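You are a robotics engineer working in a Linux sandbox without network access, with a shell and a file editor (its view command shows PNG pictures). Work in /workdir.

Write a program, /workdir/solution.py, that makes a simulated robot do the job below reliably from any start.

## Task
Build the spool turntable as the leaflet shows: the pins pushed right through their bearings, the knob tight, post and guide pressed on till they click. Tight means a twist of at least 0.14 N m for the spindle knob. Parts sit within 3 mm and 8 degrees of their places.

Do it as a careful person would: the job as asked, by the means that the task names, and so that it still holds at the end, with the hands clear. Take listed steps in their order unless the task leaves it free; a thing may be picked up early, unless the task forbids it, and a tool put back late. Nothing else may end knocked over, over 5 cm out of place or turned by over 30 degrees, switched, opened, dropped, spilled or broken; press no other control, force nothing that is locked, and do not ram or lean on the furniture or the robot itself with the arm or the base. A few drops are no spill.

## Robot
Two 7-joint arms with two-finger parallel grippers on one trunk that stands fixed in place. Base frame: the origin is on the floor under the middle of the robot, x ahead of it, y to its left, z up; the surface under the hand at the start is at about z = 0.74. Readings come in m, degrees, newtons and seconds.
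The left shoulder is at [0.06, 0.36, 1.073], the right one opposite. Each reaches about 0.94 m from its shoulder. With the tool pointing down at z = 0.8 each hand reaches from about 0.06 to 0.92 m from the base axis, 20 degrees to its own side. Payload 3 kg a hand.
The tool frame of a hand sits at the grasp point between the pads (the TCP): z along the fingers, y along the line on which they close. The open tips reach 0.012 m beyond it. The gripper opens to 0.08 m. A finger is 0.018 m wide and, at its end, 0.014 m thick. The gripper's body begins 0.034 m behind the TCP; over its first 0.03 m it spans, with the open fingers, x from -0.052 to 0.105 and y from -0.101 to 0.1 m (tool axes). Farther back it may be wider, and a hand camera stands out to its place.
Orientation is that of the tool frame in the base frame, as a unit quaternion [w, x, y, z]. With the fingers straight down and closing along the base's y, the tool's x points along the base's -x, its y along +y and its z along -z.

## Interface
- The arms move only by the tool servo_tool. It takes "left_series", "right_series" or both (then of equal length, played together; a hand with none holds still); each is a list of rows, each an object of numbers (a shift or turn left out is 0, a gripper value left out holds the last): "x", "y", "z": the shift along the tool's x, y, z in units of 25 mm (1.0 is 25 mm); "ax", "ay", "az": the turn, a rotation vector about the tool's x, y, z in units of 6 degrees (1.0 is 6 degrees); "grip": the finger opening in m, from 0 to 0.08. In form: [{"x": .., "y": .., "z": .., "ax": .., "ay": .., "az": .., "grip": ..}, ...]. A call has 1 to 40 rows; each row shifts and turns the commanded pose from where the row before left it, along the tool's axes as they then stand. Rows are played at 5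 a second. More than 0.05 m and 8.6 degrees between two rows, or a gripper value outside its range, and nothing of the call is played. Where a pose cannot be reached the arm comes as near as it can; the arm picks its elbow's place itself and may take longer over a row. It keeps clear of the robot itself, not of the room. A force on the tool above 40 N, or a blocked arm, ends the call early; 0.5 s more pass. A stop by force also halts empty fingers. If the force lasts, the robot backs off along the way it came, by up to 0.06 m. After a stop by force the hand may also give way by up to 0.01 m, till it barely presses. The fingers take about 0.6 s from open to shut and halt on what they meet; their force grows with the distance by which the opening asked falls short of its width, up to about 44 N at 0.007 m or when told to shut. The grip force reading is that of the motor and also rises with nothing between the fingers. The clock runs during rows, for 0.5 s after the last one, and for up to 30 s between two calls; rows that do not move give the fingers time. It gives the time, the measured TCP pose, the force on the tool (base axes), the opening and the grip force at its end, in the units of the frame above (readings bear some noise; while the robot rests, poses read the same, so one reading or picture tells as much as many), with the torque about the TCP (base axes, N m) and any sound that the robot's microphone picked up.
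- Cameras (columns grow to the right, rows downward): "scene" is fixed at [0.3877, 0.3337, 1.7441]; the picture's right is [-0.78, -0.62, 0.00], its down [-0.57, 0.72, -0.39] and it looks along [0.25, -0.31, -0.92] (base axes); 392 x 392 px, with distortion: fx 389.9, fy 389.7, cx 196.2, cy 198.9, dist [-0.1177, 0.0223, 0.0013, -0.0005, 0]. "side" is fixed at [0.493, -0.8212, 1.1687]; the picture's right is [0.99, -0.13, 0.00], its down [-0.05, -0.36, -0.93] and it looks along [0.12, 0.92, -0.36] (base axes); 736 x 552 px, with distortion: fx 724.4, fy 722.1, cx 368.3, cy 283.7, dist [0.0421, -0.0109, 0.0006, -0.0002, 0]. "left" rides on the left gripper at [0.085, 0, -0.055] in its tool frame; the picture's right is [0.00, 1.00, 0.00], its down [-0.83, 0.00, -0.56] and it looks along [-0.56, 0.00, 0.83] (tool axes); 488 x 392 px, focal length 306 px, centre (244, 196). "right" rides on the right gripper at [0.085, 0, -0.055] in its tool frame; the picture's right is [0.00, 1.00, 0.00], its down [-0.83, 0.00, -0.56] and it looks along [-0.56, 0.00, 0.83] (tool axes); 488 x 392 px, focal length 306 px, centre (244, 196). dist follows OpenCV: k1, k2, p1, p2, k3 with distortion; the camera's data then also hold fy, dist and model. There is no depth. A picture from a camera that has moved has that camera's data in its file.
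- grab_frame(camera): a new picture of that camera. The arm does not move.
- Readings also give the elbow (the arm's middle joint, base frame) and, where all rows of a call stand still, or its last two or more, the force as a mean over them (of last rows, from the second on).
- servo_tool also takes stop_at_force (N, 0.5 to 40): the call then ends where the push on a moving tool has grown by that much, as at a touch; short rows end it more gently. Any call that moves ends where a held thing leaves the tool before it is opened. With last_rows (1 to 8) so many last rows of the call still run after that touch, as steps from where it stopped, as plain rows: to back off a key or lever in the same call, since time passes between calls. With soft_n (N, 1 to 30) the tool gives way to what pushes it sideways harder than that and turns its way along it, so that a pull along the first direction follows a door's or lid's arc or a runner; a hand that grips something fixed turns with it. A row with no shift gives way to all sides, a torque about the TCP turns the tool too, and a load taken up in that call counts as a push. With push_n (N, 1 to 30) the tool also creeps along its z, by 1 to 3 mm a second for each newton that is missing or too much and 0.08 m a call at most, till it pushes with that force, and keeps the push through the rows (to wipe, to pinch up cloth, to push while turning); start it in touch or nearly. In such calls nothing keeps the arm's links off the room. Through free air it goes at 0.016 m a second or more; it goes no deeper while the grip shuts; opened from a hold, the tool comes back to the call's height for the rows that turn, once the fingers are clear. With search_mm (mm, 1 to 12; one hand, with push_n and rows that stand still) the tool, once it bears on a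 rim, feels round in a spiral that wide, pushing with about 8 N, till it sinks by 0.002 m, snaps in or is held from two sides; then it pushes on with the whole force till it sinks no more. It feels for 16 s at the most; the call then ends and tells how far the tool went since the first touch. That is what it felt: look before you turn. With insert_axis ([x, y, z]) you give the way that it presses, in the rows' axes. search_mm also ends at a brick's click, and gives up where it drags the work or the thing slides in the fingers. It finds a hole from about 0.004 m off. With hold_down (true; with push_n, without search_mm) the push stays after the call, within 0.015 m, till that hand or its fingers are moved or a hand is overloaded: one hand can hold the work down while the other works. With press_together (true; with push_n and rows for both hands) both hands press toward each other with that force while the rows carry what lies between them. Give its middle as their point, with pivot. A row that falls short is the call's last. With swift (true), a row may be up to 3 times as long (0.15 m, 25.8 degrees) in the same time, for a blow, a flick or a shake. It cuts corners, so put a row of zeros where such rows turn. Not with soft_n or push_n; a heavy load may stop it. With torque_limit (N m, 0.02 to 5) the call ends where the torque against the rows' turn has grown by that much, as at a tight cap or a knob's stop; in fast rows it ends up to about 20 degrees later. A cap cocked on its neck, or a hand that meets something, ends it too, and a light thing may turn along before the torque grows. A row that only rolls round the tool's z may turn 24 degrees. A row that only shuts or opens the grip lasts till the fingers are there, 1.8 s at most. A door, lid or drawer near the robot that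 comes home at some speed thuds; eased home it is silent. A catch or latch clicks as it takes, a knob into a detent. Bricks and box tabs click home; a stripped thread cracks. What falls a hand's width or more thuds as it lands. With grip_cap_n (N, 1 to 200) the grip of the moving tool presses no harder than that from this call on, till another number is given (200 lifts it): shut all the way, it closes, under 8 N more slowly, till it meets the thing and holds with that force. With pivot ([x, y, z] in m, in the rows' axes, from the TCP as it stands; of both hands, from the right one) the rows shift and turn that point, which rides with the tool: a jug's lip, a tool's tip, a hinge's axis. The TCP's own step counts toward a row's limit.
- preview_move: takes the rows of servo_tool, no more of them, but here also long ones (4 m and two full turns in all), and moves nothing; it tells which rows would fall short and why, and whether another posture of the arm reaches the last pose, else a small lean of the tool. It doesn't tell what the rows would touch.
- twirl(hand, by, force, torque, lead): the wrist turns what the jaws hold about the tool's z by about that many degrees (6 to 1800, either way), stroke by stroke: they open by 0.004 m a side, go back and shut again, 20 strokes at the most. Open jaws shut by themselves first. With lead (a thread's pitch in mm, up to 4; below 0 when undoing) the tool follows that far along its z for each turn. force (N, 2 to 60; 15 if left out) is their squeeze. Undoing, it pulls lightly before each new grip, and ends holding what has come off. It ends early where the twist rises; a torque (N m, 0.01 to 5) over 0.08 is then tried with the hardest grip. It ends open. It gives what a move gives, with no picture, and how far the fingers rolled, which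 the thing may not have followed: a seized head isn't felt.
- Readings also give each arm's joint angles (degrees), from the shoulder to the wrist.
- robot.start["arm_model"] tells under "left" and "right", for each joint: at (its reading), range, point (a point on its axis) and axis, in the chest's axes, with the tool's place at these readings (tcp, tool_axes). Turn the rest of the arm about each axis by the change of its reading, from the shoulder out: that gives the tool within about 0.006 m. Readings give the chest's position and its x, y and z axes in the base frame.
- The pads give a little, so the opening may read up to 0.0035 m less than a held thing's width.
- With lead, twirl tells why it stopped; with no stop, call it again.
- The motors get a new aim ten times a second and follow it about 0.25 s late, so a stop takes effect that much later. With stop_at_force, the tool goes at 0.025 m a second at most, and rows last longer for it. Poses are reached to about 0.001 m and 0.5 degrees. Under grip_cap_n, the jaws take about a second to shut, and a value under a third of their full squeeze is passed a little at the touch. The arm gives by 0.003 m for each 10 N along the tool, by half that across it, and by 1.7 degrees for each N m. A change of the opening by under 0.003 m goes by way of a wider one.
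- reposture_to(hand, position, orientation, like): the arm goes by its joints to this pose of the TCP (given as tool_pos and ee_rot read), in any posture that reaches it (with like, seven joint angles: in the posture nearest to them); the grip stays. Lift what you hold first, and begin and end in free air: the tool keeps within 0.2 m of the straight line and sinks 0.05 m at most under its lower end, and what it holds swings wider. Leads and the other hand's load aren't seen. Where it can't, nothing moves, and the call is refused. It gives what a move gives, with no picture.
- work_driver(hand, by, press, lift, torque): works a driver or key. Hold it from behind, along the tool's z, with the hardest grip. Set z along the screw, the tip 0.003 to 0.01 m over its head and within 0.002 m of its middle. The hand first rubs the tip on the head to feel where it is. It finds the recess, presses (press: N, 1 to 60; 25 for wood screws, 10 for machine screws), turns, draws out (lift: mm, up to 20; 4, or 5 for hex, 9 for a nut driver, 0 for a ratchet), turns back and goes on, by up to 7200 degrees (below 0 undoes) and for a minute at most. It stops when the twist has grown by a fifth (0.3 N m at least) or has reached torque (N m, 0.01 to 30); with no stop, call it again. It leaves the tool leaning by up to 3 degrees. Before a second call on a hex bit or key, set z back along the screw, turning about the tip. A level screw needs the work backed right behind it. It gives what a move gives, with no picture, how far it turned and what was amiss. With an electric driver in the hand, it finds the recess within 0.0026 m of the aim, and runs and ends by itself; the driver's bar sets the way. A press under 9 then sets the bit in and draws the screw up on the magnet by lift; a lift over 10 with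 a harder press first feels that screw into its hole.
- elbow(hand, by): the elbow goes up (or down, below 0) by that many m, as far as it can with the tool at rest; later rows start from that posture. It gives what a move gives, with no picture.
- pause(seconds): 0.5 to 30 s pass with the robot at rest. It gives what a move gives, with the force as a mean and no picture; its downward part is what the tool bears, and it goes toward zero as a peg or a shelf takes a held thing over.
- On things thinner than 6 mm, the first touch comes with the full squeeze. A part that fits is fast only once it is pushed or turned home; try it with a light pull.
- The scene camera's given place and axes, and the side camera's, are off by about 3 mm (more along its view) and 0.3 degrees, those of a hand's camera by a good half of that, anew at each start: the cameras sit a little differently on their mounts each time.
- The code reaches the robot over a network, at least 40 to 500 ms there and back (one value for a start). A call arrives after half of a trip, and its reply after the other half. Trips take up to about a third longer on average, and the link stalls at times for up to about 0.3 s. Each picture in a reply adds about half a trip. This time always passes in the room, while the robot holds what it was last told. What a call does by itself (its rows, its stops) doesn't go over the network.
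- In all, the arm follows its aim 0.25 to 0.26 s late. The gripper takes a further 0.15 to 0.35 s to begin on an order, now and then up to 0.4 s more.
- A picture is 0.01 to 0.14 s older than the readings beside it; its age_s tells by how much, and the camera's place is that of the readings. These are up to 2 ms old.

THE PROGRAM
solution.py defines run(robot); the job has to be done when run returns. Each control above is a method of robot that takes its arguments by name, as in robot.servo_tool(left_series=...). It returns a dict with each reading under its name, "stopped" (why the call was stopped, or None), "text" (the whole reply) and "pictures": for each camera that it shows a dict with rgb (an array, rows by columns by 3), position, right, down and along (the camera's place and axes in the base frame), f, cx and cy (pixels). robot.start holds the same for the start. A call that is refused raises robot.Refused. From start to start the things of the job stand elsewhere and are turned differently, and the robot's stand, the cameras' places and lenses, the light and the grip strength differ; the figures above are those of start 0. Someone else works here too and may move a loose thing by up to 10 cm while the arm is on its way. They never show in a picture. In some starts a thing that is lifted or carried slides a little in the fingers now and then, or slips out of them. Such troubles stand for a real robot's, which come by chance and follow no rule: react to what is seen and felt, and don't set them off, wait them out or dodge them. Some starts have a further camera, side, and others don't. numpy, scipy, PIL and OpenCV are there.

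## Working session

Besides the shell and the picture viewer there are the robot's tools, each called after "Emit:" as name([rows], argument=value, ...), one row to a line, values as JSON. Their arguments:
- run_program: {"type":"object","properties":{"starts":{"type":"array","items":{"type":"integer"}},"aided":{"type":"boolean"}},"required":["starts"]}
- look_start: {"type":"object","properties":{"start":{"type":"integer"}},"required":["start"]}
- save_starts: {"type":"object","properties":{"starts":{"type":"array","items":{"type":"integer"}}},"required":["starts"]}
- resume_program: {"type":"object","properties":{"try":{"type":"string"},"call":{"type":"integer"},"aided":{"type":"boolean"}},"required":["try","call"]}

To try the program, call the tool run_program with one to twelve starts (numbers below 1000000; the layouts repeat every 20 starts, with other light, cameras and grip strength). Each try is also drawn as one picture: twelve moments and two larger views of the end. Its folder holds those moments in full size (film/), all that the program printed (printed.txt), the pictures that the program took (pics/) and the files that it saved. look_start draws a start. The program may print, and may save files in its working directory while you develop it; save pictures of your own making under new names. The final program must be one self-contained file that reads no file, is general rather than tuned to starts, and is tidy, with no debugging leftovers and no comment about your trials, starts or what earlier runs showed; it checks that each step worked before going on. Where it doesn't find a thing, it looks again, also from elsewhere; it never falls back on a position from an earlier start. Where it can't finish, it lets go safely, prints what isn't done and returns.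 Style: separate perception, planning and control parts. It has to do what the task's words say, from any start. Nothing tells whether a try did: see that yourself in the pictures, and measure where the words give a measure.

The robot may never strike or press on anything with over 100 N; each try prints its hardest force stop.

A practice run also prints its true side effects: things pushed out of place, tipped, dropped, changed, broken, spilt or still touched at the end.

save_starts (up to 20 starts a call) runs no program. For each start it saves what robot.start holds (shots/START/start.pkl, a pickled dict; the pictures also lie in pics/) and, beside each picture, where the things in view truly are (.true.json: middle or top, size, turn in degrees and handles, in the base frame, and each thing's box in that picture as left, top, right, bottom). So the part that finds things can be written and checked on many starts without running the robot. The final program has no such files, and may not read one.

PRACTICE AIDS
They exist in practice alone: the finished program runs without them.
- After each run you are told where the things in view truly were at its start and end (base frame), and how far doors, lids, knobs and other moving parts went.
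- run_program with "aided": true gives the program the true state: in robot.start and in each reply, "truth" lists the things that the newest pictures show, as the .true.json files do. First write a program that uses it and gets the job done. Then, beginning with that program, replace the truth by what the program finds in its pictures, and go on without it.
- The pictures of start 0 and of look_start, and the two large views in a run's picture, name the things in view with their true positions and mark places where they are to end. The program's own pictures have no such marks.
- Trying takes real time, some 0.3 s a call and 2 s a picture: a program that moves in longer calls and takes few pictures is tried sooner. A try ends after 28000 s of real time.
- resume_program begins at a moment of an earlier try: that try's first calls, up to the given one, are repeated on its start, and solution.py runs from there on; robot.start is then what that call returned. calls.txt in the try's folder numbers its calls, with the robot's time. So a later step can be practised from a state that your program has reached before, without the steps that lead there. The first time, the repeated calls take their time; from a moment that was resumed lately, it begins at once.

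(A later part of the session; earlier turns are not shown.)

Emit:
run_program(starts=[0,1,2,4,5,6,7,8,9,11,12,14], aided=true)

```text
start 0: the program ran to its end; ended at 714 s after 426 calls; force stops 0; side effects: none; picture: runs/019_start0/film.png
truly, at the start (base frame, m): turntable base middle [0.593, 0.033, 0.772], turned 12.0 degrees; ball bearing middle [0.706, 0.4, 0.757], turned 0.0 degrees; axle pin middle [0.616, 0.4, 0.753], turned -180.0 degrees; ball bearing middle [0.706, 0.345, 0.757], turned 0.0 degrees; axle pin middle [0.616, 0.345, 0.753], turned -180.0 degrees; ball bearing middle [0.706, 0.29, 0.757], turned 0.0 degrees; axle pin middle [0.616, 0.29, 0.753], turned -180.0 degrees; spool platter middle [0.682, -0.244, 0.756], turned -79.0 degrees; ball bearing middle [0.672, 0.246, 0.749], turned 132.0 degrees; spool collar middle [0.802, -0.148, 0.747], turned 106.0 degrees; spindle knob middle [0.512, -0.15, 0.746], turned -130.0 degrees; guide post middle [0.708, 0.205, 0.777], turned -90.0 degrees; filament guide middle [0.585, 0.177, 0.762], turned -4.0 degrees; bearing tray middle [0.648, 0.3, 0.748], turned -90.0 degrees; platter tray middle [0.69, -0.289, 0.746], turned -79.0 degrees
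truly, at the end (base frame, m): turntable base middle [0.593, 0.037, 0.772], turned 22.0 degrees; ball bearing middle [0.606, -0.006, 0.761], turned 52.0 degrees; axle pin middle [0.574, 0.084, 0.762], turned -8.0 degrees; ball bearing middle [0.517, 0.006, 0.761], turned 112.0 degrees; axle pin middle [0.51, 0.003, 0.762], turned 112.0 degrees; ball bearing middle [0.573, 0.077, 0.761], turned -8.0 degrees; axle pin middle [0.612, -0.011, 0.762], turned -128.0 degrees; spool platter middle [0.565, 0.026, 0.782], turned -51.0 degrees; ball bearing middle [0.565, 0.026, 0.79], turned 125.0 degrees; spool collar middle [0.565, 0.026, 0.784], turned 139.0 degrees; spindle knob middle [0.565, 0.026, 0.801], turned 108.0 degrees; guide post middle [0.679, 0.071, 0.78], turned -115.0 degrees; filament guide middle [0.679, 0.071, 0.815], turned 22.0 degrees; printed pulley middle [0.548, -0.68, 0.753], turned -90.0 degrees; printed cube middle [0.548, -0.77, 0.757], turned -82.0 degrees; green wiping cloth middle [0.606, 0.732, 0.763], its own corners [[0.566, 0.837, 0.742], [0.571, 0.75, 0.741], [0.67, 0.653, 0.741], [0.578, 0.778, 0.764]], 18% lying open
The turntable is built.

start 1: the program ran to its end; ended at 481 s after 253 calls; force stops 0; side effects: tt pin1 is still touched; picture: runs/019_start1/film.png
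truly, at the start (base frame, m): turntable base middle [0.572, -0.044, 0.772], turned -89.0 degrees; ball bearing middle [0.556, 0.35, 0.757], turned 0.0 degrees; axle pin middle [0.466, 0.35, 0.753], turned -180.0 degrees; ball bearing middle [0.556, 0.295, 0.757], turned 0.0 degrees; axle pin middle [0.466, 0.295, 0.753], turned -180.0 degrees; ball bearing middle [0.556, 0.24, 0.757], turned 0.0 degrees; axle pin middle [0.466, 0.24, 0.753], turned -180.0 degrees; spool platter middle [0.484, -0.273, 0.756], turned 170.0 degrees; ball bearing middle [0.51, 0.2, 0.749], turned -90.0 degrees; spool collar middle [0.496, -0.432, 0.753], turned 118.0 degrees; spindle knob middle [0.408, -0.399, 0.752], turned -96.0 degrees; guide post middle [0.558, 0.155, 0.777], turned -90.0 degrees; filament guide middle [0.346, 0.124, 0.756], turned -9.0 degrees; bearing tray middle [0.498, 0.25, 0.748], turned -90.0 degrees; turntable leaflet middle [0.796, -0.063, 0.873], turned -84.0 degrees; platter tray middle [0.499, -0.326, 0.746], turned -97.0 degrees
truly, at the end (base frame, m): turntable base middle [0.543, -0.076, 0.772], turned -88.0 degrees; ball bearing middle [0.587, -0.069, 0.761], turned 63.0 degrees; axle pin middle [0.467, 0.349, 0.753], turned 180.0 degrees; ball bearing middle [0.539, 0.007, 0.761], turned 2.0 degrees; axle pin middle [0.538, 0.045, 0.753], turned 92.0 degrees; ball bearing middle [0.498, -0.073, 0.761], turned -58.0 degrees; axle pin middle [0.594, -0.073, 0.762], turned 63.0 degrees; spool platter middle [0.484, -0.273, 0.756], turned 170.0 degrees; ball bearing middle [0.51, 0.199, 0.749], turned -90.0 degrees; spool collar middle [0.496, -0.432, 0.753], turned 118.0 degrees; spindle knob middle [0.408, -0.399, 0.752], turned -96.0 degrees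; guide post middle [0.558, 0.154, 0.777], turned -90.0 degrees; filament guide middle [0.346, 0.124, 0.756], turned -9.0 degrees; bearing tray middle [0.498, 0.249, 0.748], turned -90.0 degrees; turntable leaflet middle [0.796, -0.063, 0.873], turned -84.0 degrees; printed pulley middle [0.398, -0.73, 0.753], turned -90.0 degrees
pin 2 through its bearing: the pin did not go through; trying again.
pin 2 through its bearing: the pin did not go through; trying again.
pin 2 through its bearing: the pin did not go through; trying again.
pin 2 through its bearing: the pin did not go through; trying again.
pin 2 through its bearing: the pin did not go through; trying again.
dev stop

start 2: the program ran to its end; ended at 733 s after 439 calls; force stops 0; side effects: none; picture: runs/019_start2/film.png
truly, at the start (base frame, m): turntable base middle [0.6, 0.124, 0.772], turned -92.0 degrees; ball bearing middle [0.655, 0.501, 0.757], turned -6.0 degrees; axle pin middle [0.565, 0.51, 0.753], turned 174.0 degrees; ball bearing middle [0.649, 0.446, 0.757], turned -6.0 degrees; axle pin middle [0.56, 0.456, 0.753], turned 174.0 degrees; ball bearing middle [0.644, 0.391, 0.757], turned -6.0 degrees; axle pin middle [0.554, 0.401, 0.753], turned 174.0 degrees; spool platter middle [0.618, -0.118, 0.756], turned -87.0 degrees; ball bearing middle [0.583, 0.338, 0.749], turned 84.0 degrees; spool collar middle [0.586, -0.405, 0.747], turned -50.0 degrees; spindle knob middle [0.459, -0.063, 0.746], turned -69.0 degrees; guide post middle [0.636, 0.307, 0.777], turned -96.0 degrees; filament guide middle [0.492, 0.181, 0.756], turned -132.0 degrees; platter tray middle [0.62, -0.163, 0.746], turned -87.0 degrees; bearing tray middle [0.586, 0.407, 0.748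], turned -96.0 degrees; turntable leaflet middle [0.929, 0.174, 0.873], turned -75.0 degrees
truly, at the end (base frame, m): turntable base middle [0.602, 0.128, 0.772], turned -87.0 degrees; ball bearing middle [0.597, 0.21, 0.761], turned 3.0 degrees; axle pin middle [0.597, 0.218, 0.762], turned 3.0 degrees; ball bearing middle [0.556, 0.13, 0.761], turned 123.0 degrees; axle pin middle [0.55, 0.126, 0.762], turned 123.0 degrees; ball bearing middle [0.646, 0.135, 0.761], turned 63.0 degrees; axle pin middle [0.653, 0.131, 0.762], turned 63.0 degrees; spool platter middle [0.6, 0.158, 0.782], turned 35.0 degrees; ball bearing middle [0.6, 0.158, 0.79], turned 54.0 degrees; spool collar middle [0.6, 0.158, 0.784], turned 28.0 degrees; spindle knob middle [0.6, 0.158, 0.801], turned 2.0 degrees; guide post middle [0.607, 0.036, 0.78], turned -123.0 degrees; filament guide middle [0.607, 0.036, 0.815], turned -87.0 degrees; printed pulley middle [0.498, -0.58, 0.753], turned -90.0 degrees; printed cube middle [0.498, -0.67, 0.757], turned -82.0 degrees; cable clip packet middle [0.598, -0.575, 0.753], turned -86.0 degrees
The turntable is built.

start 4: the program ran to its end; ended at 420 s after 249 calls; force stops 0; side effects: tt pin2 is still touched; picture: runs/019_start4/film.png
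truly, at the start (base frame, m): turntable base middle [0.536, 0.199, 0.772], turned -4.0 degrees; ball bearing middle [0.649, 0.555, 0.757], turned 0.0 degrees; axle pin middle [0.559, 0.554, 0.753], turned -180.0 degrees; ball bearing middle [0.649, 0.5, 0.757], turned 0.0 degrees; axle pin middle [0.559, 0.499, 0.753], turned -180.0 degrees; ball bearing middle [0.649, 0.445, 0.757], turned 0.0 degrees; axle pin middle [0.559, 0.444, 0.753], turned -180.0 degrees; spool platter middle [0.604, -0.035, 0.756], turned -103.0 degrees; ball bearing middle [0.612, 0.398, 0.749], turned -36.0 degrees; spool collar middle [0.77, -0.2, 0.747], turned 69.0 degrees; spindle knob middle [0.559, -0.198, 0.752], turned -83.0 degrees; guide post middle [0.651, 0.36, 0.777], turned -90.0 degrees; filament guide middle [0.579, 0.354, 0.762], turned 77.0 degrees; bearing tray middle [0.591, 0.454, 0.748], turned -90.0 degrees; platter tray middle [0.594, -0.079, 0.746], turned -103.0 degrees; turntable leaflet middle [0.895, 0.207, 0.873], turned -98.0 degrees
truly, at the end (base frame, m): turntable base middle [0.534, 0.196, 0.772], turned -4.0 degrees; ball bearing middle [0.453, 0.202, 0.761], turned -94.0 degrees; axle pin middle [0.537, 0.248, 0.762], turned -108.0 degrees; ball bearing middle [0.527, 0.151, 0.761], turned 26.0 degrees; axle pin middle [0.56, 0.498, 0.753], turned -179.0 degrees; ball bearing middle [0.533, 0.242, 0.762], turned -63.0 degrees; axle pin middle [0.551, 0.272, 0.772], turned -40.0 degrees; spool platter middle [0.604, -0.035, 0.756], turned -103.0 degrees; ball bearing middle [0.612, 0.396, 0.749], turned -36.0 degrees; spool collar middle [0.77, -0.2, 0.747], turned 69.0 degrees; spindle knob middle [0.559, -0.198, 0.752], turned -83.0 degrees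; guide post middle [0.65, 0.356, 0.777], turned -92.0 degrees; filament guide middle [0.578, 0.352, 0.762], turned 76.0 degrees; bearing tray middle [0.591, 0.451, 0.748], turned -90.0 degrees; printed pulley middle [0.498, -0.53, 0.753], turned -90.0 degrees; printed cube middle [0.498, -0.62, 0.757], turned -82.0 degrees
truly, parts that move: white carton left top flap turns from 90 (shut) to 0 (open) degrees: 0 at the start, 0 to 0 on the way, 0 at the end
pin 1 through its bearing: the part does not show in its place; trying again.
pin 1 through its bearing: the hand met something on the way down; trying again.
pin 1 through its bearing: the hand met something on the way down; trying again.
pin 1 through its bearing: the hand met something on the way down; trying again.
pin 1 through its bearing: the hand met something on the way down; trying again.
dev stop

start 5: the program ran to its end; ended at 381 s after 240 calls; force stops 0; side effects: tt pin1 is still touched; picture: runs/019_start5/film.png
truly, at the start (base frame, m): turntable base middle [0.609, 0.021, 0.772], turned 168.0 degrees; ball bearing middle [0.656, 0.4, 0.757], turned 0.0 degrees; axle pin middle [0.566, 0.4, 0.753], turned -180.0 degrees; ball bearing middle [0.656, 0.345, 0.757], turned 0.0 degrees; axle pin middle [0.566, 0.345, 0.753], turned -180.0 degrees; ball bearing middle [0.656, 0.29, 0.757], turned 0.0 degrees; axle pin middle [0.566, 0.29, 0.753], turned -180.0 degrees; spool platter middle [0.612, -0.221, 0.756], turned -95.0 degrees; ball bearing middle [0.61, 0.25, 0.749], turned -90.0 degrees; spool collar middle [0.679, -0.451, 0.747], turned 80.0 degrees; spindle knob middle [0.564, -0.327, 0.752], turned -89.0 degrees; guide post middle [0.658, 0.205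, 0.777], turned -90.0 degrees; filament guide middle [0.428, 0.067, 0.756], turned -16.0 degrees; bearing tray middle [0.598, 0.3, 0.748], turned -90.0 degrees; platter tray middle [0.608, -0.266, 0.746], turned -95.0 degrees
truly, at the end (base frame, m): turntable base middle [0.589, 0.026, 0.772], turned 168.0 degrees; ball bearing middle [0.584, -0.019, 0.761], turned -42.0 degrees; axle pin middle [0.579, -0.025, 0.762], turned -42.0 degrees; ball bearing middle [0.603, 0.068, 0.761], turned 18.0 degrees; axle pin middle [0.706, 0.0, 0.755], turned -16.0 degrees; ball bearing middle [0.67, 0.008, 0.761], turned -102.0 degrees; axle pin middle [0.566, 0.289, 0.753], turned 180.0 degrees; spool platter middle [0.612, -0.221, 0.756], turned -95.0 degrees; ball bearing middle [0.61, 0.249, 0.749], turned -90.0 degrees; spool collar middle [0.679, -0.451, 0.747], turned 80.0 degrees; spindle knob middle [0.564, -0.327, 0.752], turned -89.0 degrees; guide post middle [0.657, 0.203, 0.777], turned -91.0 degrees; filament guide middle [0.428, 0.067, 0.756], turned -16.0 degrees; turntable leaflet middle [0.938, -0.011, 0.873], turned -110.0 degrees; platter tray middle [0.608, -0.266, 0.746], turned -95.0 degrees; bearing tray middle [0.598, 0.298, 0.748], turned -90.0 degrees
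pin 2 through its bearing: the pin did not go through; trying again.
pin 2 through its bearing: the pin did not go through; trying again.
pin 2 through its bearing: the pin did not go through; trying again.
pin 2 through its bearing: the pin did not go through; trying again.
pin 2 through its bearing: the pin did not go through; trying again.
dev stop

start 6: the program ran to its end; ended at 971 s after 519 calls; force stops 0; side effects: none; picture: runs/019_start6/film.png
truly, at the start (base frame, m): turntable base middle [0.385, -0.006, 0.772], turned 93.0 degrees; ball bearing middle [0.499, 0.405, 0.757], turned 2.0 degrees; axle pin middle [0.409, 0.402, 0.753], turned -178.0 degrees; ball bearing middle [0.501, 0.35, 0.757], turned 2.0 degrees; axle pin middle [0.411, 0.347, 0.753], turned -178.0 degrees; ball bearing middle [0.503, 0.295, 0.757], turned 2.0 degrees; axle pin middle [0.413, 0.292, 0.753], turned -178.0 degrees; spool platter middle [0.448, -0.235, 0.756], turned -90.0 degrees; ball bearing middle [0.442, 0.227, 0.749], turned -165.0 degrees; spool collar middle [0.38, -0.451, 0.747], turned 140.0 degrees; spindle knob middle [0.49, -0.362, 0.752], turned -155.0 degrees; guide post middle [0.507, 0.21, 0.777], turned -88.0 degrees; filament guide middle [0.427, 0.171, 0.762], turned 16.0 degrees; turntable leaflet middle [0.731, -0.049, 0.873], turned -83.0 degrees; bearing tray middle [0.444, 0.303, 0.748], turned -88.0 degrees; platter tray middle [0.448, -0.28, 0.746], turned -90.0 degrees
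truly, at the end (base frame, m): turntable base middle [0.378, -0.007, 0.772], turned 104.0 degrees; ball bearing middle [0.423, 0.0, 0.761], turned -46.0 degrees; axle pin middle [0.4, -0.094, 0.762], turned 14.0 degrees; ball bearing middle [0.398, -0.087, 0.761], turned 14.0 degrees; axle pin middle [0.428, 0.005, 0.762], turned 134.0 degrees; ball bearing middle [0.336, -0.022, 0.761], turned -106.0 degrees; axle pin middle [0.328, -0.02, 0.762], turned -106.0 degrees; spool platter middle [0.386, -0.036, 0.782], turned -134.0 degrees; ball bearing middle [0.386, -0.036, 0.79], turned 136.0 degrees; spool collar middle [0.386, -0.036, 0.784], turned 98.0 degrees; spindle knob middle [0.386, -0.036, 0.801], turned 12.0 degrees; guide post middle [0.356, 0.082, 0.78], turned -119.0 degrees; filament guide middle [0.356, 0.082, 0.815], turned 104.0 degrees; printed pulley middle [0.348, -0.68, 0.753], turned -90.0 degrees; cable clip packet middle [0.448, -0.675, 0.753], turned -86.0 degrees; green wiping cloth middle [0.406, 0.732, 0.763], its own corners [[0.366, 0.837, 0.742], [0.371, 0.749, 0.741], [0.47, 0.653, 0.741], [0.378, 0.778, 0.764]], 18% lying open
platter on the spindle: the part does not go down; trying again.
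collar over the hub: the hand met something on the way down; trying again.
collar over the hub: the jaws did not close on the collar; trying again.
The turntable is built.

start 7: the program ran to its end; ended at 909 s after 450 calls; force stops 0; side effects: none; picture: runs/019_start7/film.png
truly, at the start (base frame, m): turntable base middle [0.603, -0.024, 0.772], turned -93.0 degrees; ball bearing middle [0.606, 0.35, 0.757], turned 0.0 degrees; axle pin middle [0.516, 0.35, 0.753], turned -180.0 degrees; ball bearing middle [0.606, 0.295, 0.757], turned 0.0 degrees; axle pin middle [0.516, 0.295, 0.753], turned -180.0 degrees; ball bearing middle [0.606, 0.24, 0.757], turned 0.0 degrees; axle pin middle [0.516, 0.24, 0.753], turned -180.0 degrees; spool platter middle [0.606, -0.283, 0.756], turned -86.0 degrees; ball bearing middle [0.549, 0.188, 0.749], turned -22.0 degrees; spool collar middle [0.626, -0.434, 0.753], turned 148.0 degrees; spindle knob middle [0.4, -0.452, 0.746], turned 13.0 degrees; guide post middle [0.608, 0.155, 0.777], turned -90.0 degrees; filament guide middle [0.443, -0.04, 0.756], turned -72.0 degrees; bearing tray middle [0.548, 0.25, 0.748], turned -90.0 degrees; platter tray middle [0.609, -0.328, 0.746], turned -86.0 degrees; turntable leaflet middle [0.857, -0.141, 0.873], turned -87.0 degrees
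truly, at the end (base frame, m): turntable base middle [0.595, -0.028, 0.772], turned -80.0 degrees; ball bearing middle [0.581, 0.052, 0.761], turned 10.0 degrees; axle pin middle [0.545, -0.037, 0.762], turned 130.0 degrees; ball bearing middle [0.639, -0.016, 0.761], turned 70.0 degrees; axle pin middle [0.646, -0.019, 0.762], turned -110.0 degrees; ball bearing middle [0.551, -0.032, 0.761], turned 130.0 degrees; axle pin middle [0.58, 0.06, 0.762], turned -170.0 degrees; spool platter middle [0.59, 0.001, 0.782], turned -138.0 degrees; ball bearing middle [0.59, 0.001, 0.79], turned -69.0 degrees; spool collar middle [0.589, 0.001, 0.784], turned -110.0 degrees; spindle knob middle [0.59, 0.001, 0.801], turned -85.0 degrees; guide post middle [0.612, -0.119, 0.78], turned -155.0 degrees; filament guide middle [0.612, -0.119, 0.815], turned -80.0 degrees; green wiping cloth middle [0.506, 0.682, 0.763], its own corners [[0.466, 0.787, 0.742], [0.471, 0.7, 0.741], [0.57, 0.603, 0.741], [0.478, 0.728, 0.764]], 18% lying open; printed pulley middle [0.448, -0.73, 0.753], turned -90.0 degrees; cable clip packet middle [0.548, -0.725, 0.753], turned -86.0 degrees
guide clicked onto the post: the guide is no longer where it was seen; trying again.
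The turntable is built.

start 8: the program ran to its end; ended at 785 s after 461 calls; force stops 1, the hardest at 40 N; side effects: none; picture: runs/019_start8/film.png
truly, at the start (base frame, m): turntable base middle [0.458, 0.105, 0.772], turned 92.0 degrees; ball bearing middle [0.614, 0.486, 0.757], turned -1.0 degrees; axle pin middle [0.524, 0.488, 0.753], turned 179.0 degrees; ball bearing middle [0.613, 0.431, 0.757], turned -1.0 degrees; axle pin middle [0.523, 0.433, 0.753], turned 179.0 degrees; ball bearing middle [0.611, 0.376, 0.757], turned -1.0 degrees; axle pin middle [0.521, 0.378, 0.753], turned 179.0 degrees; spool platter middle [0.548, -0.135, 0.756], turned -90.0 degrees; ball bearing middle [0.564, 0.337, 0.749], turned -91.0 degrees; spool collar middle [0.571, -0.287, 0.753], turned 25.0 degrees; spindle knob middle [0.544, -0.386, 0.746], turned -173.0 degrees; guide post middle [0.611, 0.291, 0.777], turned -91.0 degrees; filament guide middle [0.428, 0.286, 0.756], turned -146.0 degrees; turntable leaflet middle [0.841, 0.018, 0.873], turned -82.0 degrees; platter tray middle [0.548, -0.18, 0.746], turned -90.0 degrees; bearing tray middle [0.553, 0.387, 0.748], turned -91.0 degrees
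truly, at the end (base frame, m): turntable base middle [0.455, 0.106, 0.772], turned 100.0 degrees; ball bearing middle [0.5, 0.11, 0.761], turned -50.0 degrees; axle pin middle [0.506, 0.115, 0.762], turned -50.0 degrees; ball bearing middle [0.469, 0.026, 0.761], turned -170.0 degrees; axle pin middle [0.405, 0.097, 0.762], turned 70.0 degrees; ball bearing middle [0.412, 0.095, 0.761], turned 70.0 degrees; axle pin middle [0.471, 0.018, 0.762], turned -170.0 degrees; spool platter middle [0.461, 0.077, 0.782], turned -77.0 degrees; ball bearing middle [0.461, 0.077, 0.79], turned 174.0 degrees; spool collar middle [0.461, 0.077, 0.784], turned -39.0 degrees; spindle knob middle [0.46, 0.077, 0.801], turned 92.0 degrees; guide post middle [0.439, 0.197, 0.78], turned -141.0 degrees; filament guide middle [0.439, 0.197, 0.815], turned -79.0 degrees; printed pulley middle [0.448, -0.58, 0.753], turned -90.0 degrees; printed cube middle [0.448, -0.67, 0.757], turned -82.0 degrees; cable clip packet middle [0.548, -0.575, 0.753], turned -86.0 degrees
bearing in the hub: the flat bearing is no longer where it was seen; trying again.
The turntable is built.

start 9: the program ran to its end; ended at 916 s after 501 calls; force stops 0; side effects: none; picture: runs/019_start9/film.png
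truly, at the start (base frame, m): turntable base middle [0.578, 0.06, 0.772], turned -90.0 degrees; ball bearing middle [0.615, 0.454, 0.757], turned -2.0 degrees; axle pin middle [0.525, 0.458, 0.753], turned 178.0 degrees; ball bearing middle [0.613, 0.4, 0.757], turned -2.0 degrees; axle pin middle [0.523, 0.403, 0.753], turned 178.0 degrees; ball bearing middle [0.611, 0.345, 0.757], turned -2.0 degrees; axle pin middle [0.521, 0.348, 0.753], turned 178.0 degrees; spool platter middle [0.54, -0.173, 0.756], turned -87.0 degrees; ball bearing middle [0.563, 0.306, 0.749], turned -92.0 degrees; spool collar middle [0.528, -0.312, 0.753], turned 70.0 degrees; spindle knob middle [0.498, -0.427, 0.746], turned 179.0 degrees; guide post middle [0.609, 0.26, 0.777], turned -92.0 degrees; filament guide middle [0.505, 0.195, 0.756], turned 113.0 degrees; platter tray middle [0.542, -0.218, 0.746], turned -87.0 degrees; bearing tray middle [0.553, 0.357, 0.748], turned -92.0 degrees; turntable leaflet middle [0.821, 0.165, 0.873], turned -98.0 degrees
truly, at the end (base frame, m): turntable base middle [0.571, 0.06, 0.772], turned -89.0 degrees; ball bearing middle [0.57, 0.142, 0.761], turned 1.0 degrees; axle pin middle [0.57, 0.149, 0.762], turned 1.0 degrees; ball bearing middle [0.526, 0.063, 0.761], turned -59.0 degrees; axle pin middle [0.623, 0.06, 0.762], turned -119.0 degrees; ball bearing middle [0.616, 0.064, 0.761], turned 61.0 degrees; axle pin middle [0.52, 0.06, 0.762], turned -59.0 degrees; spool platter middle [0.571, 0.09, 0.782], turned -88.0 degrees; ball bearing middle [0.57, 0.09, 0.79], turned -138.0 degrees; spool collar middle [0.571, 0.09, 0.784], turned 56.0 degrees; spindle knob middle [0.57, 0.09, 0.801], turned 44.0 degrees; guide post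 middle [0.572, -0.032, 0.78], turned -137.0 degrees; filament guide middle [0.572, -0.032, 0.815], turned 90.0 degrees; printed pulley middle [0.448, -0.63, 0.753], turned -90.0 degrees; printed cube middle [0.448, -0.72, 0.757], turned -82.0 degrees; cable clip packet middle [0.548, -0.625, 0.753], turned -86.0 degrees
pin 3 through its bearing: the pin did not go through; trying again.
platter on the spindle: the platter is no longer where it was seen; trying again.
The turntable is built.

start 11: the program ran to its end; ended at 981 s after 551 calls; force stops 1, the hardest at 40 N; side effects: none; picture: runs/019_start11/film.png
truly, at the start (base frame, m): turntable base middle [0.487, 0.156, 0.772], turned -139.0 degrees; ball bearing middle [0.607, 0.55, 0.757], turned 0.0 degrees; axle pin middle [0.517, 0.55, 0.753], turned -180.0 degrees; ball bearing middle [0.607, 0.495, 0.757], turned 0.0 degrees; axle pin middle [0.517, 0.495, 0.753], turned -180.0 degrees; ball bearing middle [0.607, 0.44, 0.757], turned 0.0 degrees; axle pin middle [0.517, 0.44, 0.753], turned -180.0 degrees; spool platter middle [0.548, -0.085, 0.756], turned -90.0 degrees; ball bearing middle [0.56, 0.4, 0.749], turned -90.0 degrees; spool collar middle [0.504, -0.341, 0.747], turned 71.0 degrees; spindle knob middle [0.463, -0.21, 0.752], turned 115.0 degrees; guide post middle [0.608, 0.355, 0.777], turned -90.0 degrees; filament guide middle [0.462, 0.354, 0.762], turned 134.0 degrees; platter tray middle [0.548, -0.13, 0.746], turned -90.0 degrees; bearing tray middle [0.548, 0.45, 0.748], turned -90.0 degrees; turntable leaflet middle [0.858, 0.175, 0.873], turned -109.0 degrees
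truly, at the end (base frame, m): turntable base middle [0.496, 0.157, 0.772], turned -127.0 degrees; ball bearing middle [0.545, 0.222, 0.761], turned 143.0 degrees; axle pin middle [0.55, 0.229, 0.762], turned 143.0 degrees; ball bearing middle [0.463, 0.188, 0.761], turned -97.0 degrees; axle pin middle [0.537, 0.127, 0.762], turned -157.0 degrees; ball bearing middle [0.535, 0.133, 0.761], turned 23.0 degrees; axle pin middle [0.455, 0.188, 0.762], turned 83.0 degrees; spool platter middle [0.514, 0.181, 0.782], turned -129.0 degrees; ball bearing middle [0.514, 0.181, 0.79], turned -110.0 degrees; spool collar middle [0.514, 0.181, 0.784], turned 155.0 degrees; spindle knob middle [0.514, 0.181, 0.801], turned -43.0 degrees; guide post middle [0.441, 0.084, 0.78], turned -127.0 degrees; filament guide middle [0.441, 0.084, 0.815], turned 52.0 degrees; printed pulley middle [0.448, -0.53, 0.753], turned -90.0 degrees; printed cube middle [0.448, -0.62, 0.757], turned -82.0 degrees; cable clip packet middle [0.548, -0.525, 0.753], turned -86.0 degrees
truly, parts that move: white carton left top flap turns from 90 (shut) to 0 (open) degrees: 0 at the start, 0 to 0 on the way, 0 at the end
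pin 1 through its bearing: the pin did not go through; trying again.
platter on the spindle: stopped in row 8 (left hand): the held thing left the tool; the commanded pose is now the measured one; trying again.
The turntable is built.

start 12: the program ran to its end; ended at 774 s after 460 calls; force stops 0; side effects: none; picture: runs/019_start12/film.png
truly, at the start (base frame, m): turntable base middle [0.619, -0.003, 0.772], turned -177.0 degrees; ball bearing middle [0.691, 0.374, 0.757], turned 5.0 degrees; axle pin middle [0.601, 0.366, 0.753], turned -175.0 degrees; ball bearing middle [0.696, 0.319, 0.757], turned 5.0 degrees; axle pin middle [0.606, 0.311, 0.753], turned -175.0 degrees; ball bearing middle [0.701, 0.265, 0.757], turned 5.0 degrees; axle pin middle [0.611, 0.256, 0.753], turned -175.0 degrees; spool platter middle [0.67, -0.23, 0.756], turned -153.0 degrees; ball bearing middle [0.658, 0.221, 0.749], turned -85.0 degrees; spool collar middle [0.582, -0.503, 0.747], turned -8.0 degrees; spindle knob middle [0.499, -0.387, 0.746], turned 2.0 degrees; guide post middle [0.71, 0.18, 0.777], turned -85.0 degrees; filament guide middle [0.569, 0.197, 0.762], turned 47.0 degrees; bearing tray middle [0.641, 0.269, 0.748], turned -85.0 degrees; platter tray middle [0.648, -0.28, 0.746], turned -90.0 degrees
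truly, at the end (base frame, m): turntable base middle [0.621, -0.006, 0.772], turned -169.0 degrees; ball bearing middle [0.617, 0.039, 0.761], turned -139.0 degrees; axle pin middle [0.709, 0.011, 0.762], turned 101.0 degrees; ball bearing middle [0.634, -0.05, 0.761], turned 161.0 degrees; axle pin middle [0.631, -0.057, 0.762], turned 161.0 degrees; ball bearing middle [0.702, 0.009, 0.761], turned 101.0 degrees; axle pin middle [0.612, 0.045, 0.762], turned -139.0 degrees; spool platter middle [0.651, 0.0, 0.782], turned -168.0 degrees; ball bearing middle [0.651, 0.0, 0.79], turned -18.0 degrees; spool collar middle [0.651, -0.001, 0.784], turned 78.0 degrees; spindle knob middle [0.651, 0.0, 0.801], turned -130.0 degrees; guide post middle [0.531, -0.023, 0.78], turned -119.0 degrees; filament guide middle [0.531, -0.023, 0.815], turned 11.0 degrees; printed pulley middle [0.548, -0.68, 0.753], turned -90.0 degrees; printed cube middle [0.548, -0.77, 0.757], turned -82.0 degrees; cable clip packet middle [0.648, -0.675, 0.753], turned -86.0 degrees
collar over the hub: the collar is no longer where it was seen; trying again.
The turntable is built.

start 14: the program ran to its end; ended at 959 s after 445 calls; force stops 0; side effects: none; picture: runs/019_start14/film.png
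truly, at the start (base frame, m): turntable base middle [0.624, 0.047, 0.772], turned 180.0 degrees; ball bearing middle [0.59, 0.395, 0.757], turned -5.0 degrees; axle pin middle [0.5, 0.403, 0.753], turned 175.0 degrees; ball bearing middle [0.585, 0.34, 0.757], turned -5.0 degrees; axle pin middle [0.495, 0.348, 0.753], turned 175.0 degrees; ball bearing middle [0.58, 0.285, 0.757], turned -5.0 degrees; axle pin middle [0.49, 0.293, 0.753], turned 175.0 degrees; spool platter middle [0.526, -0.196, 0.756], turned -179.0 degrees; ball bearing middle [0.53, 0.25, 0.749], turned -95.0 degrees; spool collar middle [0.589, -0.365, 0.753], turned -91.0 degrees; spindle knob middle [0.619, -0.47, 0.746], turned -124.0 degrees; guide post middle [0.574, 0.201, 0.777], turned -95.0 degrees; filament guide middle [0.472, 0.172, 0.762], turned 83.0 degrees; platter tray middle [0.538, -0.25, 0.746], turned -103.0 degrees; bearing tray middle [0.523, 0.3, 0.748], turned -95.0 degrees; turntable leaflet middle [0.889, 0.058, 0.873], turned -80.0 degrees
truly, at the end (base frame, m): turntable base middle [0.626, 0.043, 0.772], turned -173.0 degrees; ball bearing middle [0.635, -0.001, 0.761], turned -23.0 degrees; axle pin middle [0.632, -0.008, 0.762], turned 157.0 degrees; ball bearing middle [0.708, 0.053, 0.761], turned -83.0 degrees; axle pin middle [0.62, 0.094, 0.762], turned -143.0 degrees; ball bearing middle [0.625, 0.088, 0.761], turned -143.0 degrees; axle pin middle [0.715, 0.054, 0.762], turned -83.0 degrees; spool platter middle [0.656, 0.047, 0.782], turned 129.0 degrees; ball bearing middle [0.656, 0.047, 0.79], turned -14.0 degrees; spool collar middle [0.656, 0.046, 0.784], turned -129.0 degrees; spindle knob middle [0.656, 0.047, 0.801], turned 95.0 degrees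; guide post middle [0.535, 0.032, 0.78], turned -133.0 degrees; filament guide middle [0.535, 0.032, 0.815], turned 7.0 degrees; printed pulley middle [0.448, -0.68, 0.753], turned -90.0 degrees; cable clip packet middle [0.548, -0.675, 0.753], turned -86.0 degrees; green wiping cloth middle [0.506, 0.732, 0.763], its own corners [[0.466, 0.837, 0.742], [0.471, 0.75, 0.741], [0.57, 0.653, 0.741], [0.478, 0.778, 0.764]], 18% lying open
The turntable is built.
```

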